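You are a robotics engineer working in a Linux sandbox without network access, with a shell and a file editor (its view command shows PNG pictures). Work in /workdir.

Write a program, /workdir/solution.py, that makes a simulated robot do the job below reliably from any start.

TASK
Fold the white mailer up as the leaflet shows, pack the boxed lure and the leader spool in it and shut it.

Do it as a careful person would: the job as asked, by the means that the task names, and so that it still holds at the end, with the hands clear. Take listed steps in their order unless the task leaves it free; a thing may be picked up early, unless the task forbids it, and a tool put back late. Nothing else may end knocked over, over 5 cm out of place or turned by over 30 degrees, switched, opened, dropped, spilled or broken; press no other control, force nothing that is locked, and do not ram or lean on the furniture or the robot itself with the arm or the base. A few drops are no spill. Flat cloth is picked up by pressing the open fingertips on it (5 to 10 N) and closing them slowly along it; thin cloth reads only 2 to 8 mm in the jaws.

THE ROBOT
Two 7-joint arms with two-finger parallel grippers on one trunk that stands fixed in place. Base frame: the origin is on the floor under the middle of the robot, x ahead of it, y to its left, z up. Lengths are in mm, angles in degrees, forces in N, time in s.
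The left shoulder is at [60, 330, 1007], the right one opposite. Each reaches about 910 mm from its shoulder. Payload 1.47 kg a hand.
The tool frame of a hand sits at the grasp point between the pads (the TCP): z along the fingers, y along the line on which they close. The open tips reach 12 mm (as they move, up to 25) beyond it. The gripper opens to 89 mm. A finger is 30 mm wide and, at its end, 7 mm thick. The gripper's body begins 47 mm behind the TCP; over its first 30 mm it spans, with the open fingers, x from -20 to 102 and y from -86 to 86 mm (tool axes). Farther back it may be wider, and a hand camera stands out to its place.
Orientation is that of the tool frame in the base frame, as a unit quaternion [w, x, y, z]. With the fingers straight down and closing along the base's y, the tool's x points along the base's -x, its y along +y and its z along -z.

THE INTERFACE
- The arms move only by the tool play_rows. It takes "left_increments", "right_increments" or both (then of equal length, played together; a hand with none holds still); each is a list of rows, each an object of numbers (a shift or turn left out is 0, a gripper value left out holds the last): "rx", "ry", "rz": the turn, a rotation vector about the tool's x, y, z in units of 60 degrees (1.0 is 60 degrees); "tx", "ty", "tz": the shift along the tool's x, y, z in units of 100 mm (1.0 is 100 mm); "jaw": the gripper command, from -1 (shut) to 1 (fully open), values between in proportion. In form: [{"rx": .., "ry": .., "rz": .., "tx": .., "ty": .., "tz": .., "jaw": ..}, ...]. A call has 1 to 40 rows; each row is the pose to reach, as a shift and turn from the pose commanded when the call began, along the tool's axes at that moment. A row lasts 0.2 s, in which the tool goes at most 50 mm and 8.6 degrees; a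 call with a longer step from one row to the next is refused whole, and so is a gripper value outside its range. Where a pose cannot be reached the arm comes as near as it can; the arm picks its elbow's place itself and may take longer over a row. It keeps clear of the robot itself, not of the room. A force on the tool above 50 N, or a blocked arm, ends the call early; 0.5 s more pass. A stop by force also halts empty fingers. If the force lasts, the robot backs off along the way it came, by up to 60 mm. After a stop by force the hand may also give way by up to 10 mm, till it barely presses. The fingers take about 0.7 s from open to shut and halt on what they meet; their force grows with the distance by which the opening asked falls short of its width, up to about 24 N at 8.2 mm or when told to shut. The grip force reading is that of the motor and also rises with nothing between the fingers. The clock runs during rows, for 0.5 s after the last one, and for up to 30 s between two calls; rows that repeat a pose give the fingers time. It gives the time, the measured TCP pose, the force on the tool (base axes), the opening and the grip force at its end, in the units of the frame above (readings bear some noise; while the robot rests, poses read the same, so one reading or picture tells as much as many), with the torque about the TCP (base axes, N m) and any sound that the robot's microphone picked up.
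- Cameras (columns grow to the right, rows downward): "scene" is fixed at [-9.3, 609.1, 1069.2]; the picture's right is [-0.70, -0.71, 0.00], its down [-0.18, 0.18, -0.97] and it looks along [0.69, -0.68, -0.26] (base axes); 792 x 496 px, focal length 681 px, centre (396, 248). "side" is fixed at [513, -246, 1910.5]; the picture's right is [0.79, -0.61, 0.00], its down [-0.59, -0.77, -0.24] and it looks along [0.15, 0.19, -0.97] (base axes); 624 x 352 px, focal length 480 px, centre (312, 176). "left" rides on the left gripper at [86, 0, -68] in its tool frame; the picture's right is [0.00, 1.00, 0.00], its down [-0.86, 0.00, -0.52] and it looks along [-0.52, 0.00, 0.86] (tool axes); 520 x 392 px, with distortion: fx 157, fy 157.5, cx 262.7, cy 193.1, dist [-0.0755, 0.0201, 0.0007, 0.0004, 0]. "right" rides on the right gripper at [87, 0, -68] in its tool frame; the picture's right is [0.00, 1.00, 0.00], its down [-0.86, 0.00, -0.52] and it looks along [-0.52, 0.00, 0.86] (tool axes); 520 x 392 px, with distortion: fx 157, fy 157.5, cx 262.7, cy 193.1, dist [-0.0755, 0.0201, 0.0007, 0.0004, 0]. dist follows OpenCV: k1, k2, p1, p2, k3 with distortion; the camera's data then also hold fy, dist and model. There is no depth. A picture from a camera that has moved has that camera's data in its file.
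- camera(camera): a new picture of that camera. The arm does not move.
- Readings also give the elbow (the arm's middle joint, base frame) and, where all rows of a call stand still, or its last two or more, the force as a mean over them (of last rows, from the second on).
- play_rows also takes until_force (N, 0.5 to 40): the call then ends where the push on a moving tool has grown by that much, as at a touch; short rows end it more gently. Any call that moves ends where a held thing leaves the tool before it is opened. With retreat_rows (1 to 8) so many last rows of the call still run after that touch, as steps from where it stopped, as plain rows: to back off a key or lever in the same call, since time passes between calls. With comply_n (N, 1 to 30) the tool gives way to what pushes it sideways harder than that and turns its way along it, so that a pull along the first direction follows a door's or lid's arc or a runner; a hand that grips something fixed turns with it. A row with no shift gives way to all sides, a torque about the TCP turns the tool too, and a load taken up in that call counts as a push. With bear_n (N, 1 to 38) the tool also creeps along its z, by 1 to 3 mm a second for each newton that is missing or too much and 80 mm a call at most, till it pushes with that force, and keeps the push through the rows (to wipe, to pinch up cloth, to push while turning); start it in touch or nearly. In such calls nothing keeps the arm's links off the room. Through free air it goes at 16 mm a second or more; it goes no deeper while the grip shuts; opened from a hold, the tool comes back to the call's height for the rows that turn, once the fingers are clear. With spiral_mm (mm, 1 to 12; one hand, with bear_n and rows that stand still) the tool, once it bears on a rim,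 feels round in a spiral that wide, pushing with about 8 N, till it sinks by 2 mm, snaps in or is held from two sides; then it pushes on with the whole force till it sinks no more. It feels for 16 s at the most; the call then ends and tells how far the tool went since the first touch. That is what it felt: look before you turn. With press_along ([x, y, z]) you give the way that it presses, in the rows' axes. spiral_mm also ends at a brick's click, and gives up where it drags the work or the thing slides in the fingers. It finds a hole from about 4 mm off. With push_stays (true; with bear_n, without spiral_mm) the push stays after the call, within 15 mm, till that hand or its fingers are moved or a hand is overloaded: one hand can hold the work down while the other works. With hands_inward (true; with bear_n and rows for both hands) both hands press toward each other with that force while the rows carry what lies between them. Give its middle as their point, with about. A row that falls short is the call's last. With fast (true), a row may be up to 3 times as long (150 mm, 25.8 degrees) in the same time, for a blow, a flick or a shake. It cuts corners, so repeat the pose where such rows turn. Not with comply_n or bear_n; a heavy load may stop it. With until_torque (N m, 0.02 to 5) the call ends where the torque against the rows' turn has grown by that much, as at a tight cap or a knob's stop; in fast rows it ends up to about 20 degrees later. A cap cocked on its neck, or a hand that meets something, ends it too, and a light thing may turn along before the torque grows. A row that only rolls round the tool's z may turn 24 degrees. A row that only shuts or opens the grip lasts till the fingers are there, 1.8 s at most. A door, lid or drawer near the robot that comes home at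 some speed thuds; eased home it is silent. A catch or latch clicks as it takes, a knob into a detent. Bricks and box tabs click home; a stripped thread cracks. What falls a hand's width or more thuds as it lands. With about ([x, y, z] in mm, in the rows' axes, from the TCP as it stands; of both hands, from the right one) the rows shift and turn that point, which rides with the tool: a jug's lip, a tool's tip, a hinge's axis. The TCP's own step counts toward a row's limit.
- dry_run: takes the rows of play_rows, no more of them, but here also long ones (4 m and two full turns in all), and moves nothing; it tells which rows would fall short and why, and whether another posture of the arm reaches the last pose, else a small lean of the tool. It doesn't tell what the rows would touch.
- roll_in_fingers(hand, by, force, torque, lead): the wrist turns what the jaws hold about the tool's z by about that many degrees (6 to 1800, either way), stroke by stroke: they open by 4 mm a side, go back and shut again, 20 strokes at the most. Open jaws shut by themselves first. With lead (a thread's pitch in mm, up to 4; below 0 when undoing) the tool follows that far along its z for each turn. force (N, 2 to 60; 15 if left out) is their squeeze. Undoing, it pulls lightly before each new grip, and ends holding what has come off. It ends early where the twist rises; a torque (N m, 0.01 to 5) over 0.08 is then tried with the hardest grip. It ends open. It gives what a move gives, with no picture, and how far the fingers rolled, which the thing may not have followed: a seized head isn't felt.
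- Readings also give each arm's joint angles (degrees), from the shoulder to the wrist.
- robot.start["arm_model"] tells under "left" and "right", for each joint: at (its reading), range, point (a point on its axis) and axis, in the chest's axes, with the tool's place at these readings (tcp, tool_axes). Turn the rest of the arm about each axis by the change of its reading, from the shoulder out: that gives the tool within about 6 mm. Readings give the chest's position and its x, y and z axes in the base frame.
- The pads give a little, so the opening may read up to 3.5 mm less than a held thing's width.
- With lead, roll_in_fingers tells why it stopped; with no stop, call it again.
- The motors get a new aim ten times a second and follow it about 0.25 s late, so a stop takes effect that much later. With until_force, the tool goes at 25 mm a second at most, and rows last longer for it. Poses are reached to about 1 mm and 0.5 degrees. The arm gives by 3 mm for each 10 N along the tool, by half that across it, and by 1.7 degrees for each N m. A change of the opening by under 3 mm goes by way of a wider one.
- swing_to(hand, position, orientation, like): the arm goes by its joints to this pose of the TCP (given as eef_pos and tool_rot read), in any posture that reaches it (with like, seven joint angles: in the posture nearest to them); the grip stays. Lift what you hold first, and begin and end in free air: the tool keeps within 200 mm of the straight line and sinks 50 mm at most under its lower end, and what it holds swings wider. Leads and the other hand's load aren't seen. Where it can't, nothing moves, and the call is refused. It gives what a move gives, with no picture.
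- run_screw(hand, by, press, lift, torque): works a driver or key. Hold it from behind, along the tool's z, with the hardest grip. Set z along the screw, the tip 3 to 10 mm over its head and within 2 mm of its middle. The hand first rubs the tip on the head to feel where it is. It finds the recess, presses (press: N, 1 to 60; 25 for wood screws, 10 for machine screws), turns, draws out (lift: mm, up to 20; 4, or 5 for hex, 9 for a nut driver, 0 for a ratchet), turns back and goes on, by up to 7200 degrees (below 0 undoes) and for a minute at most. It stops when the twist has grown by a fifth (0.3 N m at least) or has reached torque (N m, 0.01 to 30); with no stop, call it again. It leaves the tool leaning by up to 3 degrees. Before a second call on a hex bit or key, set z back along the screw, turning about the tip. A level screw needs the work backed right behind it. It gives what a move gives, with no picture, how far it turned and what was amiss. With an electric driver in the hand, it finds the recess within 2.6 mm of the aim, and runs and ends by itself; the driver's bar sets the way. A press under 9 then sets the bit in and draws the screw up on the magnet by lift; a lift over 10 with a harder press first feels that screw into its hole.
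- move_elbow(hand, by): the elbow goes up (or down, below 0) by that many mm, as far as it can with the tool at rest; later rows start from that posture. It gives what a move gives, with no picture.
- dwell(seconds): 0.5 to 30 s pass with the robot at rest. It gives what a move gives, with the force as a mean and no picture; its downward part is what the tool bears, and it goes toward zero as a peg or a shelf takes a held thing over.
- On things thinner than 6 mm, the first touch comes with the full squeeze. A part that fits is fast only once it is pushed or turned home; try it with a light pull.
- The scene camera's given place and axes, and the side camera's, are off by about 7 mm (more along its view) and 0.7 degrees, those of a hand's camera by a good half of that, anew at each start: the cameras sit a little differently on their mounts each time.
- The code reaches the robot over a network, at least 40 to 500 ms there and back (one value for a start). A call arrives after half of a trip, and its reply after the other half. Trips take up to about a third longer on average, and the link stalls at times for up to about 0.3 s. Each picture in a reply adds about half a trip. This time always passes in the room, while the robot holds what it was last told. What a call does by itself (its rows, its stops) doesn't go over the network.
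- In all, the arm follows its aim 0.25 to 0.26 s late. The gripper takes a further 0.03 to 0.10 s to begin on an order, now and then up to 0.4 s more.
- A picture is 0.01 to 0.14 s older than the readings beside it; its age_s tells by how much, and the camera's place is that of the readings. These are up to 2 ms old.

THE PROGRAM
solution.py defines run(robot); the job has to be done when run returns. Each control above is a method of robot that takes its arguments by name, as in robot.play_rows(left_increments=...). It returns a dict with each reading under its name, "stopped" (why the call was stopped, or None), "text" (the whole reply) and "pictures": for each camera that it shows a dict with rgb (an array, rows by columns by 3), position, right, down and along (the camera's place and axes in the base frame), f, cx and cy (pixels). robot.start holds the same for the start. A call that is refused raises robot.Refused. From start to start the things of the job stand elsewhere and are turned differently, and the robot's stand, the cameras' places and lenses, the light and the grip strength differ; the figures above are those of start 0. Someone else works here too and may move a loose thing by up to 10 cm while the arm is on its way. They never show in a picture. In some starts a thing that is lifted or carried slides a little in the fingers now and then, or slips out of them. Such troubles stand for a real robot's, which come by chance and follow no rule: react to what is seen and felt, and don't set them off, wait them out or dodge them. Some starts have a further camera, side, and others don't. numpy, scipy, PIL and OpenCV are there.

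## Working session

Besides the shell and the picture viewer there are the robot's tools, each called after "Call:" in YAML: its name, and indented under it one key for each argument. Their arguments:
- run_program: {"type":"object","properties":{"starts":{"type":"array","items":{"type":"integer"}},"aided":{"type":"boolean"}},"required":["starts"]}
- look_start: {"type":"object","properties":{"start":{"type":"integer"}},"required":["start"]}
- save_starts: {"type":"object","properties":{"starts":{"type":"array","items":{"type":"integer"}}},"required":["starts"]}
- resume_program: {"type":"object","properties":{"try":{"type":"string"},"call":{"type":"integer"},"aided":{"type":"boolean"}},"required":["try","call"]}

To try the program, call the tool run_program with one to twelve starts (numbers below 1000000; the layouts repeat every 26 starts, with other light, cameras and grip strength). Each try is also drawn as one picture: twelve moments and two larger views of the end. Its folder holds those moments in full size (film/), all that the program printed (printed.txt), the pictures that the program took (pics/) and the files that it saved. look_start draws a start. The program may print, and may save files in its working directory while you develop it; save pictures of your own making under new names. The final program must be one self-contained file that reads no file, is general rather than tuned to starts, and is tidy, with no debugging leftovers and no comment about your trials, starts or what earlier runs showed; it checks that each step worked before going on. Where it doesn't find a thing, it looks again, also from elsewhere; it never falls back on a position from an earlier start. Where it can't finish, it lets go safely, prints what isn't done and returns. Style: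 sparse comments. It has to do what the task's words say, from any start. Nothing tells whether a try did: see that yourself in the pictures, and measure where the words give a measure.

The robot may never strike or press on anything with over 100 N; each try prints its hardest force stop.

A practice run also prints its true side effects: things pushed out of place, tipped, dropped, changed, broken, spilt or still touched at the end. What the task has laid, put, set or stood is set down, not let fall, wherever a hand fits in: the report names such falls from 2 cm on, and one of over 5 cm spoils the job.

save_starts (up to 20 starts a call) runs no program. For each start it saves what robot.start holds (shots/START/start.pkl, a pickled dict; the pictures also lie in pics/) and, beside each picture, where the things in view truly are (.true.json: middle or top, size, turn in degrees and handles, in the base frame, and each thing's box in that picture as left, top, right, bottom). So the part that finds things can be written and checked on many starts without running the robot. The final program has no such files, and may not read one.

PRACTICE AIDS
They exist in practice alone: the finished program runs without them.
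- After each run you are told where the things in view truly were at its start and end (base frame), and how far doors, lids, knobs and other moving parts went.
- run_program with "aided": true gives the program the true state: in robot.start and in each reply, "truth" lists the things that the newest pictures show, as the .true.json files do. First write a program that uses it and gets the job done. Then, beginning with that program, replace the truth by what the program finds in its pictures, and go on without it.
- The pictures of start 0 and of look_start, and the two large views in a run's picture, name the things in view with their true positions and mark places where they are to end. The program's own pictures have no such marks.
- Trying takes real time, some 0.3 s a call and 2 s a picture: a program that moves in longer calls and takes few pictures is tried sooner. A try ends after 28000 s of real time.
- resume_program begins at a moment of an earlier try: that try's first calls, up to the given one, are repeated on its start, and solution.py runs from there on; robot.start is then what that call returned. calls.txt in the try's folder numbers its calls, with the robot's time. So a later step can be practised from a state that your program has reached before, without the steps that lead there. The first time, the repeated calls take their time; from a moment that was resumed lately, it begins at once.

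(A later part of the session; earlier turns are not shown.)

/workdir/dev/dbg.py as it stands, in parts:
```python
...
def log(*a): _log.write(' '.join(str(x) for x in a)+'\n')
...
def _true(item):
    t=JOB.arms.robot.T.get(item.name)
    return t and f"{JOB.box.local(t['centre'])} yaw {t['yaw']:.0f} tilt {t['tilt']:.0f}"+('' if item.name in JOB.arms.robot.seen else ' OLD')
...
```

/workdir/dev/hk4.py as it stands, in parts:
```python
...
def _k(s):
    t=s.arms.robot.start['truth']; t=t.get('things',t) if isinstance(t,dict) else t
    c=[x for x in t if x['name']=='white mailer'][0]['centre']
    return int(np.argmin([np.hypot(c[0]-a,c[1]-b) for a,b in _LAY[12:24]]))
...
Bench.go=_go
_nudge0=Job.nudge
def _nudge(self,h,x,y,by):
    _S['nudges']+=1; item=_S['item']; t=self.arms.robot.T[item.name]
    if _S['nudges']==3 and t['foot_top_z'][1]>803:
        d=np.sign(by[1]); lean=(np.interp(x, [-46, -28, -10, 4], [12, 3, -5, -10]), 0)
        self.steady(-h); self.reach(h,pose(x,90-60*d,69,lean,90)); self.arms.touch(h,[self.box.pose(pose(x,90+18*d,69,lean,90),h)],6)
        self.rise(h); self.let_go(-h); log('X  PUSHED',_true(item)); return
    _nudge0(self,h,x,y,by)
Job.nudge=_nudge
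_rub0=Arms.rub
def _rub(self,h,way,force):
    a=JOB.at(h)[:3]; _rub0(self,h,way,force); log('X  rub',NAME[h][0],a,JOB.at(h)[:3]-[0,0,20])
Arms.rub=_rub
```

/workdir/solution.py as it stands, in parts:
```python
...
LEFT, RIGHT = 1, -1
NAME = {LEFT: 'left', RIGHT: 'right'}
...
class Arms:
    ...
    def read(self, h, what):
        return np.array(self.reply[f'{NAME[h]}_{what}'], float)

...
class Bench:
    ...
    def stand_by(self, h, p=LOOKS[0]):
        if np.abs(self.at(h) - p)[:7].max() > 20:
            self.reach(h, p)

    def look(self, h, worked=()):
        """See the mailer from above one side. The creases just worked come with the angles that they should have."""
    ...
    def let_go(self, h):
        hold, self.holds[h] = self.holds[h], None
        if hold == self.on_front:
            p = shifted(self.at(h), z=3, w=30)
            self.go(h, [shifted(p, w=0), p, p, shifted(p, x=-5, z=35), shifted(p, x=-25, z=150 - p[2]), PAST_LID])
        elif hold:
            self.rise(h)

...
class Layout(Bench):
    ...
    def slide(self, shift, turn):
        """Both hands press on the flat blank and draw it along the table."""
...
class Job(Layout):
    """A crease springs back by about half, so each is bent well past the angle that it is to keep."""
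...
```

```bash
cd /workdir/dev; cat core.py bench.py ready.py
```

```text
import re
from collections import namedtuple
from contextlib import suppress

import cv2
import numpy as np
from scipy.spatial.transform import Rotation as Rot

LEFT, RIGHT = 1, -1
NAME = {LEFT: 'left', RIGHT: 'right'}


class Failed(Exception):
    pass


def sin(a):
    return np.sin(np.radians(a))


def cos(a):
    return np.cos(np.radians(a))


def turn_z(a):
    return np.array([[cos(a), -sin(a), 0], [sin(a), cos(a), 0], [0, 0, 1]])


def wrap(a, period=360):
    return (a + period / 2) % period - period / 2


def span(a, b, step):
    return np.linspace(a, b, int(np.ceil(abs(b - a) / step)) + 1)


# ---------------------------------------------------------------- hand poses

def pose(x, y, z, lean=(0, 0), az=0, w=0, pad=0, edge=0):
    """Fingertip place, lean of the wrist (degrees toward x, y), bearing of the hand's camera, opening.
    The place is that of the left (1) or right (-1) pad and of its camera-side (1) or far (-1) corner."""
    return np.array([x, y, z, lean[0], lean[1], az, w, pad, edge], float)


def mirrored(p, side):
    return p * [1, side, 1, 1, side, side, 1, side, 1]


def shifted(p, x=0, y=0, z=0, w=None):
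    q = p + [x, y, z, 0, 0, 0, 0, 0, 0]
    if w is not None:
        q[6] = w
    return q


def axes(p):
    lean = Rot.from_rotvec(np.radians([-p[4], p[3], 0])).as_matrix()
    return lean @ turn_z(p[5]) @ np.diag([1., -1, -1])


def turn_y(a):
    return np.array([[cos(a), 0, sin(a)], [0, 1, 0], [-sin(a), 0, cos(a)]])


def quaternion_axes(q):
    return Rot.from_quat(np.roll(q, -1)).as_matrix()


def oriented(place, R, near, w=0, pad=0, edge=0):
    """The pose with these tool axes whose bearing is nearest to the given one."""
    up = -R[:, 2]
    lean = up[:2] / max(np.hypot(*up[:2]), 1e-9) * np.degrees(np.arccos(np.clip(up[2], -1, 1)))
    ahead = axes(pose(0, 0, 0, lean)).T @ R[:, 0]
    return pose(*place, lean, near + wrap(np.degrees(np.arctan2(-ahead[1], ahead[0])) - near), w, pad, edge)


def backed(p, by, w=None):
    return shifted(p, *(-by * axes(p)[:, 2]), w=w)


def tip_offset(w, pad, edge):
    reach = np.interp(w, [0, 10, 20, 40, 60, 75, 89], [24.6, 25.2, 25.3, 24.3, 21.0, 17.3, 12.5])
    return np.array([15 * edge, -pad * w / 2, reach])


def tcp(p):
    R = axes(p)
    return p[:3] - R @ tip_offset(*p[6:]), R


def with_tip(p, pad, edge):
    q = shifted(p, *(axes(p) @ (tip_offset(p[6], pad, edge) - tip_offset(*p[6:]))))
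    q[7:] = pad, edge
    return q


class Frame:
    def __init__(self, x, y, z, heading):
        self.origin, self.heading, self.R = np.array([x, y, z], float), heading, turn_z(heading)

    def point(self, p):
        return np.asarray(p, float) @ self.R.T + self.origin

    def local(self, p):
        return (np.asarray(p, float) - self.origin) @ self.R

    def pose(self, p, side=LEFT):
        q = mirrored(p, side)
        q[:3], q[3:5], q[5] = self.point(q[:3]), self.R[:2, :2] @ q[3:5], q[5] + self.heading
        return q


class Arms:
    def __init__(self, robot):
        self.robot, self.reply = robot, robot.start
        self.aim, self.sent, self.sounds = {}, {}, ''
        for h in NAME:
            az = self.measured(h, pose(0, 0, 0))[5]
            x, y = self.read(h, 'eef_pos')[:2]
            roll = h * self.read(h, 'joint angles')[6] + np.degrees(np.arctan2(y - 330 * h, x - 60))
            self.aim[h] = pose(0, 0, 0, az=roll + wrap(az - roll), w=self.width(h))
            self.settle(h)

    def call(self, control, **arguments):
        try:
            self.reply = getattr(self.robot, control)(**arguments)
        except self.robot.Refused as refusal:
            raise Failed(str(refusal))

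    def read(self, h, what):
        return np.array(self.reply[f'{NAME[h]}_{what}'], float)

    def width(self, h):
        return float(self.read(h, 'gripper_width'))

    def force(self, h):
        return self.read(h, 'mean force' if f'{NAME[h]}_mean force' in self.reply else 'contact_force')

    def measured(self, h, like):
        R = quaternion_axes(self.read(h, 'tool_rot'))
        return oriented(self.read(h, 'eef_pos') + R @ tip_offset(*like[6:]), R, *like[5:])

    def settle(self, h):
        """Take the measured pose of an unloaded hand as its commanded one."""
        self.aim[h] = self.measured(h, self.aim[h])
        self.sent[h] = tcp(self.aim[h])

    def steps(self, h, way, speed, turn):
        p, out = self.aim[h], []
        for q in way:
            p = with_tip(p, *q[7:])
            (a, Ra), (b, Rb) = tcp(p), tcp(q)
            angle = np.linalg.norm(q[3:5] - p[3:5]) + abs(q[5] - p[5])
            n = max(np.linalg.norm(b - a) / speed, np.linalg.norm(q[:3] - p[:3]) / speed, angle / turn,
                    abs(q[6] - p[6]) / 22, 1)
            out += list(np.linspace(p, q, int(np.ceil(n - 1e-6)) + 1)[1:])
            p = q
        return out

    def play(self, plan, **options):
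        for h, steps in plan.items():
            at, R0 = self.sent[h]
            rows = options[NAME[h] + '_increments'] = []
            for p in steps:
                t, R = tcp(p)
                values = [*(R0.T @ (t - at) / 100), *(Rot.from_matrix(R0.T @ R).as_rotvec(degrees=True) / 60),
                          np.clip(p[6] / 44.5 - 1, -1, 1)]
                rows.append(dict(zip(('tx', 'ty', 'tz', 'rx', 'ry', 'rz', 'jaw'), map(float, values))))
        self.call('play_rows', **options)
        self.sounds += str(self.reply.get('heard', ''))
        for h, steps in plan.items():
            self.aim[h], self.sent[h] = steps[-1], tcp(steps[-1])
        short = [k for k in self.reply if 'out of reach' in k]
        return self.reply['stopped'] or (short[0] + ': ' + str(self.reply[short[0]]) if short else None)

    def plan(self, ways, speed, turn, rest=0):
        plan = {h: self.steps(h, way, speed, turn) for h, way in ways.items()}
        n = max(map(len, plan.values())) + rest
        return {h: s + s[-1:] * (n - len(s)) for h, s in plan.items()}

    def move(self, ways, speed=30, turn=8, rest=0):
        """Follow the ways of one or both hands. A call that ends because card slid off a pad is taken up again."""
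        plan = self.plan(ways, speed, turn, rest)
        for _ in range(12):
            ways = {h: plan.get(h, [self.aim[h]]) for h in NAME}
            why = self.play({h: s[:40] for h, s in plan.items()})
            if not why:
                plan = {h: s[40:] for h, s in plan.items() if s[40:]}
                if not plan:
                    return
                continue
            row = re.search(r'row (\d+)', why)
            ways = {h: s[min(int(row[1]) if row else 40, len(s)) - 1:] for h, s in ways.items()}
            for h in NAME:
                self.aim[h] = ways[h][0]
                self.settle(h)
            if 'left the tool' not in why:
                raise Failed(why)
            plan = self.plan(ways, speed, turn)
        raise Failed('a move was stopped again and again')

    def swing(self, h, p):
        """Go by the joints into the arm's plain posture, elbow up."""
        p = shifted(p, w=self.aim[h][6])
        at, R = tcp(p)
        out = np.degrees(np.arctan2(330 - h * at[1], at[0] - 60))
        self.call('swing_to', hand=NAME[h], position=at.tolist(), orientation=np.roll(Rot.from_matrix(R).as_quat(), 1).tolist(),
                  like=[float(a) for a in (out, -12, 0, 130, 0, 60, h * p[5] + out)])
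        self.aim[h], self.sent[h] = p, (at, R)
        if self.reply['stopped']:
            self.settle(h)
            raise Failed(self.reply['stopped'])

    def go(self, h, way, **options):
        self.move({h: way}, **options)

    def touch(self, h, way, force, speed=4):
        """Follow the way until the push has grown by the force; tells whether it did."""
        why = self.play({h: self.steps(h, way, speed, 8)[:40]}, until_force=force)
        if why:
            self.settle(h)
            if 'out of reach' in why:
                raise Failed(why)
        return bool(why)

    def press(self, h, force, rounds=2):
        """Bear straight down with that force, and with none sideways."""
        for _ in range(rounds):
            error = self.force(h) - [0, 0, force]
            if np.linalg.norm(error) < 3:
                break
            self.go(h, [shifted(self.aim[h], *np.clip(error * [.22, .22, .33], -6, 6))], speed=4, rest=2)

    def rub(self, h, way, force):
        """Follow the way, bearing on what lies below however it slopes, and lift off."""
        self.play({h: self.steps(h, way, 1.5, 8)[:40]}, bear_n=force)
        self.settle(h)
        self.go(h, [shifted(self.aim[h], z=20)], rest=3)
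        self.settle(h)


# ---------------------------------------------------------------- looking and holding; ways are written for the left hand

SURVEY = (pose(500, 230, 260, az=90, w=89), pose(520, 380, 250, az=-90, w=89), pose(520, 280, 250, az=-150, w=89))
LOOKS = (pose(0, 185, 245, (0, 12), 90, 89), pose(-60, 215, 265, (0, 12), 90, 89))
PAST_LID = pose(-90, 170, 190, (0, 20), 90, 45)
LOOK_IN = pose(-40, 5, 170, az=90, w=80)


class Bench:
    def __init__(self, robot):
        self.arms, self.sight = Arms(robot), Sight()
        self.state = self.sight.state
        self.slack, self.holds = {}, dict.fromkeys(NAME)

    @property
    def box(self):
        return frame_of(self.state)

    @property
    def table(self):
        return Frame(0, 0, self.state['z'], 0)

    def move(self, ways, **options):
        self.arms.move({h: [self.box.pose(p, h) for p in way] for h, way in ways.items()}, **options)

    def go(self, h, way, **options):
        self.move({h: way}, **options)

    def at(self, h):
        p = self.arms.aim[h].copy()
        p[:3], p[3:5], p[5] = self.box.local(p[:3]), p[3:5] @ self.box.R[:2, :2], p[5] - self.box.heading
        return mirrored(p, h)

    def aside(self, h, az=None, w=None):
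        """Wait beside the work, where there is room to turn the hand."""
        p = mirrored(self.arms.aim[h], h)
        q = pose(450, 255, 215, az=np.clip(p[5], -150, 120), w=p[6] if w is None else w)
        self.arms.go(h, [self.table.pose(q, h)], speed=45)
        q[5] = np.clip(q[5] if az is None else az, -150, 120)
        self.arms.swing(h, self.table.pose(q, h))

    def reach(self, h, p, over=150, rest=0):
        if abs(self.at(h)[5] - p[5]) > 100:
            self.aside(h, p[5], p[6])
        self.go(h, [shifted(p, z=max(over - p[2], 0)), p], speed=35, rest=rest)

    def rise(self, h, to=150):
        p = self.at(h)
        if p[6] > 0:
            p[6] = min(p[6] + 5, 89)
        self.go(h, [shifted(p, z=10), shifted(p, z=max(to - p[2], 10))])

    def view(self, h):
        return View(h, {**self.arms.reply, **self.arms.robot.camera(camera=NAME[h])}, self.state)

    def views_from(self, p):
        self.arms.move({h: [self.table.pose(p, h)] for h in NAME}, speed=45)
        return [self.view(h) for h in NAME]

    def stand_by(self, h, p=LOOKS[0]):
        if np.abs(self.at(h) - p)[:7].max() > 20:
            self.reach(h, p)

    def look(self, h, worked=()):
        """See the mailer from above one side. The creases just worked come with the angles that they should have."""
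        self.state.update(worked)
        doubts = {**dict.fromkeys(worked, 25), 'x': 4, 'y': 4, 'heading': 2}
        doubts.update({k: doubt for k, doubt in self.slack.items() if k not in worked})
        self.slack.update(dict.fromkeys(worked, 6))
        for p in LOOKS:
            self.stand_by(h, p)
            view = self.view(h)
            if self.sight.track(view, doubts):
                return view
        raise Failed('the mailer cannot be made out')

    def bear(self, h, p, force):
        self.reach(h, shifted(p, z=12))
        self.go(h, [shifted(p, z=-.3 * force)], speed=5, rest=2)
        self.arms.press(h, force, 3)

    def on_floor(self, h):
        self.bear(h, pose(20, 45, CARD, (5, 0), -180, 50), 22)

    def on_flap(self, h):
        self.bear(h, pose(0, 168, CARD, (0, 20), 90, 70), 25)

    def on_side(self, h, x=-3, w=70, force=22):
        """Bear on the top of a side wall, clear of the lid's way."""
        p = pose(x, 87, HEIGHT + CARD + 3.5, (0, 25), 90, w, edge=-1)
        self.reach(h, shifted(p, y=10, z=25))
        self.go(h, [shifted(p, z=8)], speed=10, rest=1)
        self.go(h, [shifted(p, z=-4)], speed=4, rest=2)
        self.arms.press(h, force, 3)

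    @property
    def front_load(self):
        """Bearing on the front wall would tip the box while that wall juts over the table's edge."""
        return 12 if self.state['x'] - WALL_X > self.sight.edge + 3 else 0

    def on_front(self, h):
        """Pinch the front wall upright and bear on it."""
        loose, load = self.state['front'] < 82, self.front_load
        p = pose(-WALL_X - 1, 37, 36, (0, 28), 90, 66 if loose else 38)
        self.reach(h, PAST_LID)
        self.reach(h, shifted(p, x=-14 if loose else -8, z=-5))
        self.go(h, [shifted(p, x=-6, w=36), shifted(p, w=12)] + [shifted(p, z=-k * load / 6, w=0) for k in (0, 0, 0, 1, 2)],
                speed=5, rest=2)
        self.arms.press(h, load)
        self.state['front'], self.slack['front'] = 90, 1.5

    def pinching(self, h):
        return 1.5 < self.arms.width(h) < 6

    def holding(self, h):
        down = self.arms.force(h)[2]
        return self.pinching(h) and down > self.front_load - 9 if self.holds[h] == self.on_front else down > 7

    def let_go(self, h):
        hold, self.holds[h] = self.holds[h], None
        if hold == self.on_front:
            p = shifted(self.at(h), z=3, w=30)
            self.go(h, [shifted(p, w=0), p, p, shifted(p, x=-5, z=35), shifted(p, x=-25, z=150 - p[2]), PAST_LID])
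        elif hold:
            self.rise(h)

    def keep(self, h, hold):
        """Have this hand hold the mailer that way, and see with the other where the mailer then is."""
        for _ in range(4):
            if self.holds[h] == hold and self.holding(h):
                return
            self.let_go(h)
            if self.holds[-h]:
                self.let_go(-h)
                self.look(-h)
            self.stand_by(-h)
            self.holds[h] = hold
            hold(h)
            self.look(-h)
        raise Failed('the mailer cannot be held')

    def draw_box(self, h, x):
        """The hand that pinches the front wall slides the box to where the next folds are in easy reach."""
        self.keep(h, self.on_front)
        p = self.at(h)
        self.go(h, [shifted(p, z=2)], speed=4)
        self.state.update(x=max(x, self.sight.edge + 72), y=MIDDLE, heading=0)
        self.go(h, [shifted(p, z=2), p], speed=15, rest=2)
        self.arms.press(h, 12)
        self.look(-h)

    def back_off(self):
        """Free both hands from wherever a move has ended."""
        for h in sorted(NAME, key=lambda h: self.holds[h] is not None):
            p = self.at(h)
            p[6] = min(p[6] + 25, 89)
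            out = backed(p, 30)
            for way in [] if self.holds[h] or p[2] > 200 else [[p, p], [out], [shifted(out, y=60, z=max(160 - out[2], 0))]]:
                with suppress(Failed):
                    self.go(h, way, speed=15)
            with suppress(Failed):
                self.let_go(h)
            self.aside(h)

    def work(self, h, hold, fold, worked, done):
        """One hand holds and the other folds, again and again till the fold is felt and seen to be done."""
        for attempt in range(4):
            try:
                self.keep(-h, hold)
                felt = fold(h, attempt)
            except Failed as problem:
                print('backing off:', problem)
                self.back_off()
                felt = False
            self.look(h, worked)
            if done(felt):
                return
        raise Failed(f'the {next(iter(worked))} will not stay folded')


# ---------------------------------------------------------------- making room and squaring up the blank

MIDDLE, FLAT_X, SIDES_X, LID_WORK_X = 10, 505, 592, 542
PIVOT, TURNING_PLACE, SWEEP = np.array([40, 0, CARD]), np.array([585, 0]), 255
WORK_AREA = [(x, MIDDLE + s * y) for x, y in ((400, 265), (640, 265), (730, 205)) for s in NAME]


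def from_shoulder(h, points):
    return np.asarray(points)[..., :2] - [60, 330 * h]


class Layout(Bench):
    def __init__(self, robot):
        super().__init__(robot)
        self.places = {}

    @property
    def flat_x(self):
        """The front wall has to jut over the table's edge, and the lid has to be in reach."""
        return np.clip(FLAT_X, self.sight.edge + 25, self.sight.edge + 77)

    def find_blank(self, views=()):
        if views and self.sight.find_blank(views):
            return
        for p in SURVEY:
            if self.sight.find_blank(self.views_from(p)):
                return
        raise Failed('the flat mailer is not in sight')

    def find(self, item, views=()):
        for p in (None, *SURVEY):
            views = views if p is None else self.views_from(p)
            found = [(place, view) for view in views if (place := self.sight.find_item(view, item))]
            if found:
                self.places[item.name] = min(found, key=lambda f: np.linalg.norm(f[0].origin - f[1].at))[0]
                return
        raise Failed(f'the {item.name} is not in sight')

    def still_there(self, h, item, within):
        """Look at the item from where the hand is, and if it is gone look for it from above."""
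        was, view = self.places[item.name], self.view(h)
        now = self.sight.find_item(view, item)
        if not now:
            self.rise(h, 120)
            self.aside(h)
            self.find(item)
            return False
        self.places[item.name] = now
        return np.linalg.norm(now.origin - was.origin) < within and abs(wrap(now.heading - was.heading, 180)) < within

    def survey(self):
        for h in NAME:
            self.arms.swing(h, self.table.pose(SURVEY[0], h))
        views = self.views_from(SURVEY[0]) + self.views_from(SURVEY[1])
        self.find_blank(views[:2])
        self.feel_table(LEFT if self.state['y'] > 0 else RIGHT)
        self.sight.map_table(views)
        for item in (LURE, SPOOL):
            self.find(item, views)

    def feel_table(self, h):
        p = pose(*self.box.point(PIVOT) + [-30, 40 * h, 0])
        self.arms.go(h, [shifted(p, z=120), shifted(p, z=40)], speed=40)
        if not self.arms.touch(h, [shifted(p, z=-50)], 3):
            raise Failed('the table is not felt')
        self.arms.press(h, 6)
        self.state['z'] = self.arms.measured(h, p)[2] - CARD
        self.rise(h, 120)

    def berth(self, h, item, zone):
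        """The nearest spot on bare table that is outside the zone and in easy reach; None if the item lies well."""
        at, radius = self.places[item.name].origin, np.abs(item.body).max()
        gap = room_in(cv2.fillConvexPoly(np.ones(MAP_SIZE, np.uint8), cv2.convexHull(np.int32(cells(zone))), 0))
        if sample(gap, [[cells(at)]])[0, 0] > .7 * radius and np.linalg.norm(from_shoulder(h, at)) < 690:
            return None
        spots = grid(at[2])
        fit = (gap > radius + 10) & (room_in(self.sight.bare) > radius + 15) & (np.linalg.norm(from_shoulder(h, spots), axis=2) < 640)
        if not fit.any():
            raise Failed(f'there is no room for the {item.name}')
        spots, near_card = spots[fit], np.maximum(radius - room_in(1 - self.sight.footprint()), 0)
        ways = at + (spots - at)[:, None] * np.linspace(0, 1, 12)[:, None]
        return spots[np.argmin(np.linalg.norm(spots - at, axis=1) + sample(near_card, cells(ways)).sum(1))]

    def turn_to(self, h, p):
        if abs(self.arms.aim[h][5] - p[5]) > 100:
            self.aside(h, h * p[5], p[6])

    def drag(self, h, item, to):
        """A fingertip presses on the item and draws it along the table."""
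        out = from_shoulder(h, self.places[item.name].origin)
        far = np.linalg.norm(out)
        az = np.degrees(np.arctan2(out[1], out[0]))
        on_top = pose(0, 0, item.height, turn_z(az)[:2, :2] @ [-np.clip((far - 660) / 4, 8, 45), 15 * h], az, edge=-1)
        self.turn_to(h, on_top)
        self.arms.go(h, [shifted(shifted(on_top, *self.places[item.name].origin), *(-50 * out / far), 90)], speed=35)
        if not self.still_there(h, item, 30):
            return
        at = self.places[item.name].origin
        p = shifted(on_top, *at)
        self.arms.go(h, [shifted(p, z=45)], speed=15)
        if self.arms.touch(h, [shifted(p, z=-8)], 3):
            self.arms.press(h, 6)
            self.arms.go(h, [shifted(self.arms.aim[h], *(1.15 * (to - at)))], speed=10, rest=2)
            self.places[item.name] = Frame(*to, self.places[item.name].heading)
        self.arms.go(h, [shifted(self.arms.aim[h], z=110)])
        self.still_there(h, item, 0)

    def park(self, item, zone=WORK_AREA):
        """See to it that the item lies outside the zone and in reach of a hand. Tells which hand."""
        for _ in range(6):
            h = LEFT if self.places[item.name].origin[1] > MIDDLE else RIGHT
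            to = self.berth(h, item, zone)
            if to is None:
                return h
            self.drag(h, item, to)
        raise Failed(f'the {item.name} cannot be moved')

    def slide(self, shift, turn):
        """Both hands press on the flat blank and draw it along the table."""
        start = self.box.point(PIVOT)

        def at(h, f, z):
            a = turn * (f - .5)
            return pose(*(start + f * shift + turn_z(a) @ [0, 112 * h, z]), turn_z(a)[:2, :2] @ [-10, 0], a, edge=-1)
        self.arms.move({h: [at(h, 0, 70), at(h, 0, 10)] for h in NAME}, speed=40)
        self.arms.move({h: [at(h, 0, -3)] for h in NAME}, speed=5, rest=1)
        self.arms.move({h: [at(h, f, -3) for f in np.linspace(0, 1, 9)[1:]] for h in NAME}, speed=12, rest=1)
        self.arms.move({h: [at(h, 1, 10), at(h, 1, 90)] for h in NAME}, speed=40)

    @property
    def overreach(self):
        """How much farther than planned the left arm has to stretch for the lid's edge."""
        now, planned = (np.linalg.norm(from_shoulder(LEFT, box.point([TUCK_X, WING_Y, 0])))
                        for box in (self.box, Frame(self.flat_x, MIDDLE, 0, 0)))
        return now - planned

    def square_up(self):
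        """The fingertips slip, so each stroke goes farther than the blank."""
        for _ in range(14):
            turn, pivot = wrap(-self.box.heading), self.box.point(PIVOT)[:2]
            shift = (TURNING_PLACE if abs(turn) > 45 else [self.flat_x + PIVOT[0], MIDDLE]) - pivot
            if abs(turn) < 3 and np.all(np.abs(shift) < [6, 15]) and self.overreach < 10:
                return
            if abs(turn) > 45 and np.linalg.norm(shift) > 45:
                turn = 0
            self.slide(np.append(np.clip(1.6 * shift, [-110, -90], [60, 90]), 0), np.clip(1.8 * turn, -90, 90))
            self.find_blank()
        raise Failed('the flat mailer cannot be squared up')

    def calibrate(self):
        """Seen from all round, the blank shows how the cameras sit on the hands."""
        views = [view for az in (90, -20, -140) for view in self.views_from(pose(self.state['x'] - 5, 170, 190, az=az, w=89))]
        mounts = {(name, k): doubt for name in NAME.values() for k, doubt in MOUNT.items()}
        self.sight.find_blank(views[:2])
        if self.sight.refine(views, {'x': 20, 'y': 20, 'heading': 6, **mounts}, {k: self.state[k] for k in PLACE}) < 300:
            raise Failed('the flat mailer is not seen well enough')

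    def lay_out(self):
        self.survey()
        zone = [*WORK_AREA, *self.box.point(np.vstack(CORNERS))[:, :2], (self.flat_x + 293, MIDDLE)]
        if abs(wrap(self.box.heading)) > 45:
            zone += list(TURNING_PLACE + oval(SWEEP, SWEEP)[:, :2])
        for item in (LURE, SPOOL):
            self.park(item, zone)
        self.find_blank()
        self.square_up()
        self.calibrate()
        self.square_up()
```

```bash
cd /workdir/dev; cat model.py see.py
```

```text
# ---------------------------------------------------------------- the blank: x toward the lid, y to the left

CARD = 2.8
WALL_X, SIDE_Y, EAR_Y, WING_Y = 59, 93.2, 90, 82
HEIGHT, LID_X, TUCK_X = 61, 120, 234.3
TOP_Y, INNER_Y, EDGE_Y, TAB_Y = 154.3, 161.1, 220, 222.5


def blank_panels():
    """name: (parent, a point of its crease, the way from there outward, outline on the flat blank)"""
    def both(half):
        return half + [(x, -y) for x, y in half[::-1]]
    notch = [(-120 + 10.5 * sin(a), 10.5 * cos(a)) for a in (0, 30, 60, 85)]
    corner = [(269.5 + 20 * sin(a), 57.5 + 20 * cos(a)) for a in (0, 30, 60, 90)]
    panels = {
        'floor': (None, (0, 0), (1, 0), both([(-59, SIDE_Y), (59, SIDE_Y)])),
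        'front': ('floor', (-WALL_X, 0), (-1, 0), both([(-59, 90), (-120, 90)] + notch)),
        'back': ('floor', (WALL_X, 0), (1, 0), both([(59, 90), (120, 90)])),
        'lid': ('back', (LID_X, 0), (1, 0), both([(120, 82), (TUCK_X, 82)])),
        'tuck': ('lid', (TUCK_X, 0), (1, 0), both([(TUCK_X, 77.5)] + corner)),
    }
    ear = [(62, 90), (62, 144.5), (101.5, 144.5), (116, 121), (117, 90)]
    wing = [(124, 82), (125.3, 93.5), (128.5, 101), (134, 107.5), (153, 123.3), (171, 134), (210, 134), (227, 82)]
    inner = [(56.5, INNER_Y), (53, EDGE_Y), (42, EDGE_Y), (41, TAB_Y), (21, TAB_Y), (20, EDGE_Y)]
    for s, side in NAME.items():
        for name, parent, y, outline in (
                ('front ear', 'front', EAR_Y, [(-x, y) for x, y in ear]),
                ('back ear', 'back', EAR_Y, ear),
                ('wing', 'lid', WING_Y, wing),
                ('outer', 'floor', SIDE_Y, [(60, SIDE_Y), (60, TOP_Y), (-60, TOP_Y), (-60, SIDE_Y)]),
                ('top', side + ' outer', TOP_Y, [(56.5, TOP_Y), (56.5, INNER_Y), (-56.5, INNER_Y), (-56.5, TOP_Y)]),
                ('inner', side + ' top', INNER_Y, inner + [(-x, y) for x, y in inner[::-1]])):
            panels[f'{side} {name}'] = (parent, (0, s * y), (0, s), [(x, s * y) for x, y in outline])
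    return panels


PANELS = blank_panels()


def folded(angles):
    """The turn and shift that take each panel from the flat blank to its place, for these crease angles."""
    out = {}
    for name, (parent, at, way, _) in PANELS.items():
        if parent is None:
            out[name] = np.eye(3), np.zeros(3)
            continue
        R = cv2.Rodrigues(np.radians(angles.get(name, 0)) * np.array([way[1], -way[0], 0.]))[0]
        hinge = np.array([*at, CARD / 2])
        Rp, tp = out[parent]
        out[name] = Rp @ R, Rp @ (hinge - R @ hinge) + tp
    return out


def oval(a, b, x=0):
    return np.array([(x + a * cos(t), b * sin(t), 0) for t in range(0, 361, 15)])


Item = namedtuple('Item', 'name width height body mark')
LURE = Item('boxed lure', 45, 18, np.array([(-55, -22.5, 0), (55, -22.5, 0), (55, 22.5, 0), (-55, 22.5, 0)]), oval(25, 9, 22))
SPOOL = Item('leader spool', 54, 17, oval(23, 23), np.vstack([oval(27, 27), oval(23, 23)[::-1]]))


# ---------------------------------------------------------------- seeing

MAP_CORNER, MAP_SIZE, CELL = np.array([300, -800]), (200, 400), 4
CAMERA = np.array([86.5, 0, -67.6])
USUAL_TABLE = 740.
PLACE = ('x', 'y', 'heading')
MOUNT = {'pitch': .6, 'yaw': .6, 'roll': .6, 'across': 4, 'down': 4, 'along': 7}


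def block(x, y, z):
    return np.array([(a, b, c) for a in x for b in y for c in z], float)


def hand_shape(w):
    """Convex pieces of a gripper in its tool frame."""
    tip = tip_offset(w, 0, 0)[2]
    pieces = [block((-40, 40), (-62, 62), (-51, -260)), block((0, 104), (-25, 25), (-60, -110))]
    for s in (1, -1):
        knuckle = block((-16, 16), s * (w / 2 + np.array([-1, 15])), (tip - 42,))
        pieces.append(np.vstack([block((-15, 15), s * (w / 2 + np.array([-1, 7])), (tip,)), knuckle]))
        pieces.append(np.vstack([knuckle, block((-18, 18), (s * (8 + .15 * w), s * (55 + .36 * w)), (-50,))]))
    return pieces


def outline_samples(step=5):
    """Points along the panels' outlines, but for those in shaded nooks: panel, place, and the way out of the panel."""
    rows = []
    for k, (*_, outline) in enumerate(PANELS.values()):
        corners = np.array(outline, float)
        sense = np.sign(cv2.contourArea(corners.astype(np.float32), True))
        for a, b in zip(corners, np.roll(corners, -1, 0)):
            length = np.linalg.norm(b - a)
            out = sense * np.array([b[1] - a[1], a[0] - b[0]]) / length
            rows += [(k, *(a + (b - a) * t / length), CARD / 2, *out, 0) for t in np.arange(4, length - 3, step)]
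    rows = np.array(rows)
    x, y = rows[:, 1], abs(rows[:, 2])
    rows = rows[(x < -WALL_X - .1) | (x > 150) | (x < LID_X) & (y > SIDE_Y + .1)]
    return rows[:, 0].astype(int), rows[:, 1:4], rows[:, 4:]


OWNER, SPOTS, OUTWARD = outline_samples()
CORNERS = [np.array([(x, y, CARD / 2) for x, y in outline]) for *_, outline in PANELS.values()]


def frame_of(state):
    return Frame(*(state[k] for k in ('x', 'y', 'z', 'heading')))


def placed(state):
    """Each panel's turn and shift in the base frame."""
    box = frame_of(state)
    turns, shifts = map(np.array, zip(*folded(state).values()))
    return box.R @ turns, box.point(shifts)


def grid(z, corner=MAP_CORNER, size=MAP_SIZE, cell=CELL):
    rows, columns = np.indices(size)
    return np.dstack([corner[0] + cell * rows, corner[1] + cell * columns, np.full(size, z)])


def cells(points):
    """Column and row of these points on the map of the table."""
    return (np.asarray(points)[..., :2] - MAP_CORNER)[..., ::-1] / CELL


def room_in(mask):
    return CELL * cv2.distanceTransform(np.uint8(mask), cv2.DIST_L2, 5)


def stencil(outlines, heading, cell, rim):
    """Weights that give the mean within the outlines less the mean on a rim around them."""
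    half = int((max(np.linalg.norm(c, axis=1).max() for c in outlines) + rim) / cell) + 1
    shape = np.zeros((2 * half + 1,) * 2, np.uint8)
    for corners in outlines:
        cv2.fillPoly(shape, [np.int32(((corners @ turn_z(heading).T)[:, 1::-1] / cell + half) * 16)], 1, shift=4)
    around = (cv2.distanceTransform(1 - shape, cv2.DIST_L2, 5) <= rim / cell) & (shape == 0)
    return np.float32(shape / shape.sum() - around / around.sum())


def best_match(points, marks, headings, rim):
    """Score, x, y and heading of the place where each mark's outlines best fit its image."""
    found, cell = [], points[1, 0, 0] - points[0, 0, 0]
    for heading in headings:
        scores = np.prod([cv2.filter2D(image, -1, stencil(outlines, heading, cell, rim), borderType=cv2.BORDER_CONSTANT).clip(0)
                          for image, outlines in marks], 0)
        best = np.unravel_index(scores.argmax(), scores.shape)
        found.append((scores[best], *points[best][:2], heading))
    return tuple(map(float, max(found)))


def sample(image, uv, outside=0):
    uv = np.asarray(uv, np.float32)
    return cv2.remap(image, uv[..., 0], uv[..., 1], cv2.INTER_LINEAR, borderValue=outside)


class View:
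    """A hand camera's picture. The wood's ratio of red to blue hardly changes with the light on it."""

    def __init__(self, h, reply, state):
        pic = reply['pictures'][NAME[h]]
        self.name, self.focal, self.centre = NAME[h], np.array([pic['f'], pic['fy']]), np.array([pic['cx'], pic['cy']])
        tools = {name: (np.array(reply[name + '_eef_pos']), quaternion_axes(reply[name + '_tool_rot'])) for name in NAME.values()}
        at, R = tools[self.name]
        self.given = np.array([pic['right'], pic['down'], pic['along']]), at + R @ CAMERA
        K = np.array([[pic['f'], 0, pic['cx']], [0, pic['fy'], pic['cy']], [0, 0, 1]])
        self.rgb = cv2.undistort(np.ascontiguousarray(pic['rgb']), K, np.array(pic['dist'])).astype(np.float32)
        self.shape = self.rgb.shape[:2]
        self.aim(state)
        hidden = np.zeros(self.shape, np.uint8)
        for name, (at, R) in tools.items():
            for k, piece in enumerate(hand_shape(reply[name + '_gripper_width'])):
                if (name, k) != (self.name, 1):
                    self.fill(hidden, piece @ R.T + at)
        self.clear = (cv2.dilate(hidden, np.ones((3, 3))) == 0).astype(np.float32)
        red, green, blue = np.log(cv2.GaussianBlur(self.rgb, (0, 0), .7) + 4).transpose(2, 0, 1)
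        self.warm = np.where(red > np.log(250), np.maximum(red - blue, 1.6 * (green - blue)), red - blue)
        self.redness = red - green - .62 * (green - blue)
        self.bright = green
        table = (self.clear > 0) & (self.warm > .5) & (green > np.log(55)) & (abs(self.redness) < .25)
        spots = self.on_plane(state['z'])
        table &= (spots[..., 0] > 460) & (np.linalg.norm((spots - self.at)[..., :2], axis=2) < 480)
        if table.sum() < 1500:
            raise Failed('the table is not in the picture')
        self.wood = [float(np.median(channel[table])) for channel in (self.warm, self.redness, green)]

    def pale(self, limit):
        """From -1 for wood to 1 for what is less warm than wood by more than the limit."""
        return np.float32(np.clip((self.wood[0] - self.warm - limit) / .06, -1, 1))

    def tint(self, item):
        """From 0 to 1 for the colour of the spool's red rim or of the green fish on the lure's box."""
        red = self.redness - self.wood[1]
        fish = np.minimum(-red, self.warm - self.wood[0] - self.redness + self.wood[1] + .2)
        return np.float32(np.clip((fish if item is LURE else red + .05) / .25 - .6, 0, 1))

    def aim(self, state):
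        """Apply what is known of how the camera sits on its mount."""
        fix = np.array([state[self.name, k] for k in MOUNT])
        R, at = self.given
        self.R, self.at = cv2.Rodrigues(np.radians(fix[:3]))[0] @ R, at + fix[3:] @ R

    def project(self, points):
        p = (points - self.at) @ self.R.T
        return np.clip(self.centre + self.focal * p[..., :2] / np.maximum(p[..., 2:], 2), -8000, 8000)

    def on_plane(self, z):
        """Where each pixel's ray meets this height."""
        rays = np.dstack([(np.indices(self.shape)[::-1].transpose(1, 2, 0) - self.centre) / self.focal,
                          np.ones(self.shape)]) @ self.R
        return self.at + rays * ((z - self.at[2]) / np.minimum(rays[..., 2:], -1e-3))

    def fill(self, mask, points):
        """Draw the part of a convex thing that lies before the camera."""
        depth = (points - self.at) @ self.R[2] - 5
        cuts = [a + (b - a) * da / (da - db) for a, da in zip(points, depth) if da > 0
                for b, db in zip(points, depth) if db <= 0]
        seen = np.array([*points[depth > 0], *cuts])
        if len(seen) > 2:
            cv2.fillConvexPoly(mask, cv2.convexHull(np.int32(self.project(seen) * 16)), 1, shift=4)
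        return mask

    def paint(self, turns, shifts, zoom=1):
        mask = np.zeros(np.multiply(self.shape, zoom), np.uint8)
        for R, t, corners in zip(turns, shifts, CORNERS):
            cv2.fillPoly(mask, [np.int32(self.project(corners @ R.T + t) * 16 * zoom)], 1, shift=4)
        return mask

    def edges(self, state, reach):
        """Measure the mailer's outline against the wood: samples, their points on the card, places, normals."""
        turns, shifts = placed(state)
        normals = turns[:, :, 2]
        heights = np.sum(normals * (self.at - shifts), 1) - CARD / 2
        sides = np.sign(heights)
        R, t, facing = turns[OWNER], shifts[OWNER], sides[OWNER]
        spots = SPOTS + np.outer(facing, [0, 0, CARD / 2])
        uv, along, outer = (self.project(np.einsum('nij,nj->ni', R, spots + d) + t)
                            for d in (0, np.cross(OUTWARD, [0, 0, 1]), OUTWARD))
        normal = (along - uv) @ [[0, 1], [-1, 0]]
        spacing = np.linalg.norm(normal, axis=1)
        normal *= (np.sign(np.sum(normal * (outer - uv), 1)) / (spacing + 1e-9))[:, None]
        offsets = np.arange(-reach - 3, reach + 3.1, .5)
        line = uv[:, None] + offsets[:, None] * normal[:, None]
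        covered = sample(self.paint(turns, shifts + normals * sides[:, None] * CARD / 2, 4), 4 * line) > 0
        usable = ~covered[:, (offsets > .2) & (offsets < 5)].any(1) & covered[:, abs(offsets + 2) < .6].all(1)
        names = np.array(list(PANELS))[OWNER]
        ridge = (names == self.name + ' outer') & (abs(SPOTS[:, 1]) == TOP_Y) & (facing < 0) & (state[self.name + ' top'] > 60)
        usable = (usable | ridge) & (sample(self.clear, line)[:, abs(offsets) < 4].min(1) > .9) & (spacing > .1) & (abs(heights[OWNER]) > 45)
        rising = np.where(ridge[:, None], .5 * sample(self.bright, line),
                          np.clip(sample(self.warm, line) - self.wood[0], -.4, .05))
        steps = np.stack([rising[:, k + 2:k + 6].mean(1) - rising[:, k - 5:k - 1].mean(1) - .006 * abs(offsets[k])
                          for k in range(6, len(offsets) - 6)], 1)
        first = uv + offsets[6 + steps.argmax(1), None] * normal
        near = np.arange(-3, 3.1, .5)
        rgb = sample(self.rgb, first[:, None] + near[:, None] * normal[:, None]) + 4
        ratio = rgb[:, -2:, 0].sum(1) / rgb[:, -2:, 2].sum(1)
        card = np.where(ridge[:, None], -rgb[..., 1], ratio[:, None] * rgb[..., 2] - rgb[..., 0])
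        slope = (card[:, :-2] - card[:, 2:])[:, 1:-1]
        peak = np.maximum(slope - .5 * slope.max(1, keepdims=True), 1e-6)
        found = usable & (steps.max(1) > .1) & (slope.max(1) > 2) & (ridge | (abs(np.log(ratio) - self.wood[0]) < .25))
        places = first + (peak @ near[2:-2] / peak.sum(1))[:, None] * normal
        return np.flatnonzero(found), spots[found], places[found], normal[found]


class Sight:
    """What is known of the mailer, the table and the cameras."""

    def __init__(self):
        keys = [*PANELS, 'x', 'y', 'heading', *((name, k) for name in NAME.values() for k in MOUNT)]
        self.state = {**dict.fromkeys(keys, 0.), 'z': USUAL_TABLE}
        self.bare = self.edge = None

    def mosaic(self, views, images, points):
        """The pictures laid on a plane; nearer views count for more."""
        total, weight = 0, 1e-9
        for view, image in zip(views, images):
            uv, ray = view.project(points), points - view.at
            w = sample(view.clear, uv) * (ray @ view.R[2] > 20) * (300 / np.linalg.norm(ray, axis=2)) ** 4
            total, weight = total + w * sample(np.float32(image), uv), weight + w
        return np.float32(total / weight)

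    def find_blank(self, views):
        """Match the flat blank's shape, with wood around it, in every heading."""
        points = grid(self.state['z'])
        card = self.mosaic(views, [np.minimum(v.pale(.25), v.bright > v.wood[2] - .2) for v in views], points)
        score, *place = best_match(points, [(card / 2, CORNERS)], range(-180, 180, 4), 20)
        if score > .6:
            self.state.update(zip(PLACE, place))
            self.refine(views, {'x': 20, 'y': 20, 'heading': 6}, dict(self.state))
        return score > .6

    def find_item(self, view, item):
        """Match the item's coloured mark and its body. In glare only the body shows; upside down it may be all colour."""
        view.aim(self.state)
        tint = view.tint(item)
        mark, body = (tint, item.mark), (np.maximum(view.pale(.3), tint if item is LURE else 0), item.body)
        z = self.state['z'] + item.height
        for cues, enough in (([mark, body], .15), ([body], .76), ([(tint, item.body)], .55)):
            points, headings = grid(z), range(0, 360, 10)
            for _ in range(2):
                marks = [(self.mosaic([view], [image], points), [outline]) for image, outline in cues]
                score, x, y, heading = best_match(points, marks, headings if item is LURE else [0], 12)
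                points, headings = grid(z, (x - 90, y - 90), (181, 181), 1), heading + np.arange(-10, 11)
            if score > enough:
                return Frame(x, y, self.state['z'], heading)

    def find_colours(self, view, item):
        """Middle and half extent, in the box's frame, of the patch in or beside it that has the item's colours."""
        points = grid(item.height, (-80, -200), (81, 201), 2)
        red = self.mosaic([view], [view.redness - view.wood[1]], frame_of(self.state).point(points))
        card = np.median(red[np.all(abs(points[..., :2]) < [WALL_X, SIDE_Y], 2)])
        coloured = cv2.blur(red, (3, 3)) < card - .09 if item is LURE else red > max(card + .12, .08)
        behind_wing = (points[..., 0] > 25) & (abs(points[..., 1]) > SIDE_Y)
        patches = cv2.morphologyEx(np.uint8(coloured & ~behind_wing), cv2.MORPH_CLOSE, np.ones((9, 9)))
        hulls = [cv2.convexHull(c) for c in cv2.findContours(patches, cv2.RETR_EXTERNAL, cv2.CHAIN_APPROX_SIMPLE)[0]]
        hulls = [hull for hull in hulls if cv2.contourArea(hull) > 100]
        if hulls:
            columns, rows = max(hulls, key=cv2.contourArea)[:, 0].T
            low, high = points[rows.min(), columns.min(), :2], points[rows.max(), columns.max(), :2]
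            return (high + low) / 2, (high - low) / 2

    def footprint(self):
        mask = np.zeros(MAP_SIZE, np.uint8)
        for R, t, corners in zip(*placed(self.state), CORNERS):
            cv2.fillPoly(mask, [np.int32(cells(corners @ R.T + t))], 1)
        return mask

    def map_table(self, views):
        """Note where the table is bare, so that pale things elsewhere are not taken for card."""
        images = [np.where(v.bright > v.wood[2] - .9, v.pale(.22), 1).astype(np.float32) for v in views]
        wood = cv2.morphologyEx(np.uint8(self.mosaic(views, images, grid(self.state['z'])) < -.5), cv2.MORPH_OPEN, np.ones((5, 5)))
        top = cv2.fillConvexPoly(np.zeros_like(wood), cv2.convexHull(cv2.findNonZero(wood)), 1)
        bare = cv2.morphologyEx(wood | cv2.dilate(self.footprint(), np.ones((9, 9))), cv2.MORPH_CLOSE, np.ones((17, 17)))
        self.bare = np.float32(cv2.erode(bare & top, np.ones((5, 5))))
        self.edge = MAP_CORNER[0] + CELL * np.percentile(wood.argmax(0)[wood.any(0)], 30)

    def evidence(self, view):
        """1 where the picture shows card before the table, -1 where it shows lit wood, else 0."""
        lit = np.clip((view.bright - view.wood[2] + .6) / .2, 0, 1)
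        return view.clear * np.maximum(view.pale(.13), -lit) * sample(self.bare, np.clip(cells(view.on_plane(self.state['z'])), -9, 999))

    def search(self, views, doubts):
        """Try each uncertain value over its range and keep the one that best covers card and no wood."""
        state, expected = self.state, dict(self.state)
        maps = [self.evidence(view) for view in views]

        def score(k, value):
            panels = placed({**state, k: value})
            masks = [view.paint(*panels) for view in views]
            return (sum(cv2.mean(m, mask)[0] * cv2.countNonZero(mask) for m, mask in zip(maps, masks))
                    - 12 * np.log1p(((value - expected[k]) / doubts[k]) ** 2))
        for width in (3, 1.5, .6):
            for k, doubt in doubts.items():
                values = state[k] + doubt * width * np.linspace(-1, 1, 13)
                if k in PANELS:
                    values = np.clip(values, -60 if 'ear' in k else -6, 135)
                state[k] = max(values, key=lambda value: score(k, value))

    def refine(self, views, doubts, expected):
        """Fit the outline by robust least squares. Tells how many edge points agree."""
        doubts = {**doubts, **{(k, 'bleed'): .3 for k in range(len(views))}}
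        state = {**dict.fromkeys(doubts, 0.), **self.state}
        keys, spread = list(doubts), np.array(list(doubts.values()), float)
        prior = np.array([expected.get(k, 0) for k in keys])

        def misfit(state):
            turns, shifts = placed(state)
            out = []
            for k, (view, (i, spots, uv, normal)) in enumerate(zip(views, edges)):
                view.aim(state)
                points = np.einsum('nij,nj->ni', turns[OWNER[i]], spots) + shifts[OWNER[i]]
                out.append(np.sum((view.project(points) - uv) * normal, 1) + state[k, 'bleed'])
            return np.concatenate(out)
        for reach, tolerance in ((6, 3), (4, 1.5), (3, .8), (2, .6)):
            for view in views:
                view.aim(state)
            edges = [view.edges(state, reach) for view in views]
            for _ in range(2):
                r = misfit(state)
                J = np.array([(misfit({**state, k: state[k] + .01 * s}) - r) * 100 for k, s in zip(keys, spread)])
                weighted = J / (1 + (r / tolerance) ** 2) ** 2 / (1.5 * tolerance) ** 2
                values = np.array([state[k] for k in keys])
                inverse = np.linalg.inv(weighted @ J.T + np.eye(len(keys)))
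                state.update(zip(keys, values - spread * (inverse @ (weighted @ r + (values - prior) / spread))))
        self.state.update({k: state[k] for k in self.state})
        self.dbg = edges, misfit(state), dict(zip(keys, spread * np.sqrt(np.diag(inverse))))  # DBG
        return int(np.sum(abs(misfit(state)) < 1))

    def track(self, view, doubts):
        """Fit the mailer near where it was, and failing that farther off. Tells whether it fits."""
        expected, seen = dict(self.state), self.evidence(view)
        for wide in (1, 8):
            wider = {k: doubt * (wide if k in PLACE else 1) for k, doubt in doubts.items()}
            self.search([view], wider)
            matched = self.refine([view], wider, expected)
            shape = view.paint(*placed(self.state)) > 0
            card = (seen > .5) & (cv2.dilate(np.uint8(shape), np.ones((31, 31))) > 0)
            overlap = np.sum(card & shape) / (1 + np.sum(card | shape & (seen < -.5)))
            self.overlap = overlap, matched  # DBG
            if matched > 30 and overlap > .75:
                return True
            self.state.update(expected)
        return False
```

```bash
cd /workdir/dev; python - <<'E'
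s=open('hk4.py').read()
a=s.index('_nudge0=Job.nudge'); b=s.index('_rub0=Arms.rub')
s=s[:a]+'''_nudge0=Job.nudge
def _nudge(self,h,x,y,by):
    _nudge0(self,h,x,y,by); log('X  nudged',NAME[h][0],np.array([x,y]),np.array(by,float),'->',_true(_S['item']))
Job.nudge=_nudge
_work0=Bench.work
def _work(self,h,hold,fold,worked,done):
    _work0(self,h,hold,fold,worked,done)
    if fold==self.fold_front:
        log('X  front done; overreach',round(self.overreach,1))
        if _k(self) in (1,4,7,10):
            self.let_go(RIGHT); self.slide(np.array([45.,-20,0]),-12); self.stand_by(RIGHT); self.look(LEFT); log('X  SHIFTED; overreach',round(self.overreach,1))
    if fold==self.break_back: log('X  back broken; overreach',round(self.overreach,1))
Bench.work=_work
_shut0=Job.shut
def _shut(self,h,a):
    r=_shut0(self,h,a); log('X  shut',r,round(self.felt_lid,1)); return r
Job.shut=_shut
'''+s[b:]
open('hk4.py','w').write(s)
E
./mk dbg.py hk4.py; cd ..; python -c "import ast;ast.parse(open('solution.py').read())"; python -m pyflakes solution.py 2>&1 | head; sed -n 1,60p dev/mock.py | head -80; df -h /workdir | tail -1; ls runs | tail -3
```

```text
python3.13: No module named pyflakes
import sys, pickle, numpy as np, cv2, os
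from scipy.spatial.transform import Rotation as Rot
from scipy.spatial import cKDTree
from kin import Kin
os.chdir('/tmp'); G={}; exec(open('/workdir/solution.py').read(),G)
PANELS,folded,tip_offset=G['PANELS'],G['folded'],G['tip_offset']
def boxes(w):
    t=tip_offset(w,0,0)[2]; B=[]
    for s in (1,-1):
        y=lambda a,b:sorted((s*a,s*b))
        B+=[('tip',(-15,15),y(w/2,w/2+6.5),(t-42,t)),('tip',(-8,8),y(w/2+6.5,w/2+12.5),(t-45,t-11))]
        k=51+35*min(1,w/89)**.8; 
        for f in (0,.33,.66,1):
            yy=(w/2+16)*(1-f)+k*f; zz=(t-45)*(1-f)-42*f
            B.append(('link',(-14,14),y(max(0,yy-22),yy),(zz-8,zz+4)))
    B+=[('body',(-20,28),(-51,51),(-150,-47)),('cam',(75,105),(-21,21),(-98,-62)),('cam',(28,75),(-8,8),(-125,-95)),('back',(-55,-20),(-30,30),(-118,-82)),('wrist',(-37,37),(-37,37),(-260,-150))]
    return B
_c={}
def cloud(w):
    w=round(w/3)*3
    if w not in _c:
        P=[];L=[]
        for n,*r in boxes(w):
            st=4 if n in('tip','link') else 7
            g=np.stack(np.meshgrid(*[np.linspace(a,b,max(2,int((b-a)/st)+1)) for a,b in r],indexing='ij'),-1)
            m=np.ones(g.shape[:3],bool); m[1:-1,1:-1,1:-1]=False; p=g[m]
            if n=='wrist': p[:,:2]*=37/np.maximum(np.hypot(p[:,0],p[:,1]),37)[:,None]
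            P.append(p); L+=[n]*len(p)
        _c[w]=np.vstack(P),np.array(L)
    return _c[w]
def polydist(q,poly):
    a=np.array(poly,float); b=np.roll(a,-1,0); d=b-a; r=q[:,None]-a
    f=np.clip((r*d).sum(-1)/(d*d).sum(-1),0,1); D=np.linalg.norm(r-f[...,None]*d,axis=-1).min(1)
    c=((a[:,1]>q[:,None,1])!=(b[:,1]>q[:,None,1]))&(q[:,None,0]<a[:,0]+(q[:,None,1]-a[:,1])*d[:,0]/np.where(d[:,1]==0,1e-9,d[:,1]))
    return np.where(c.sum(1)%2==1,0,D)
class Mock:
    mock=True; Refused=Exception
    def __init__(s,n,box):
        s.start=pickle.load(open(f'/workdir/shots/{n}/start.pkl','rb')); s.box=G['Frame'](*box); s.state={}
        s.K={h:Kin(s.start,h) for h in('left','right')}; s.P={}; s.w={}; s.J={}
        for h in s.K:
            s.P[h]=np.array(s.start[h+'_eef_pos']),Rot.from_quat(np.roll(s.start[h+'_tool_rot'],-1)).as_matrix(); s.w[h]=89; s.J[h]=s.K[h].fk(s.K[h].q)[2]
        s.active=set(); s.grip={}; s.bad={}; s.rows=0; s.shots=[]
    def flag(s,k,v): s.bad[k]=min(s.bad.get(k,1e9),v)
    def check(s,moved):
        J=G['JOB']; s.box=J.box; s.state={k:(None if k in s.active else J.state[k]) for k in PANELS}
        T=folded({k:v for k,v in s.state.items() if v is not None}); C={}
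        for h in s.K:
            p,R=s.P[h]; c,L=cloud(s.w[h]); X=c@R.T+p; J=s.J[h]
            C[h]=X,np.vstack([np.linspace(J[a],J[b],12) for a,b in((3,4),(4,6))]+[np.linspace(J[6],p-R[:,2]*150,5)])
            X=s.box.local(X)
            if X[L=='tip',2].min()<-1.5: s.flag(f'{h[0]}.tip-table',X[L=='tip',2].min())
            for n in('link','body','cam','back','wrist'):
                z=X[L==n,2].min()
                if z<12: s.flag(f'{h[0]}.{n}-table',z)
            for k,(par,_,_,poly) in PANELS.items():
                if s.state.get(k,0) is None: continue
                Rk,tk=T[k]; q=(X-tk)@Rk; m=np.abs(q[:,2]-1.4)<12
                if not m.any(): continue
                d=np.hypot(polydist(q[m,:2],poly),q[m,2]-1.4)-1.4
/dev/vda        252G  4.2G   78G   6% /
067_start281
067_start282
067_start283
```

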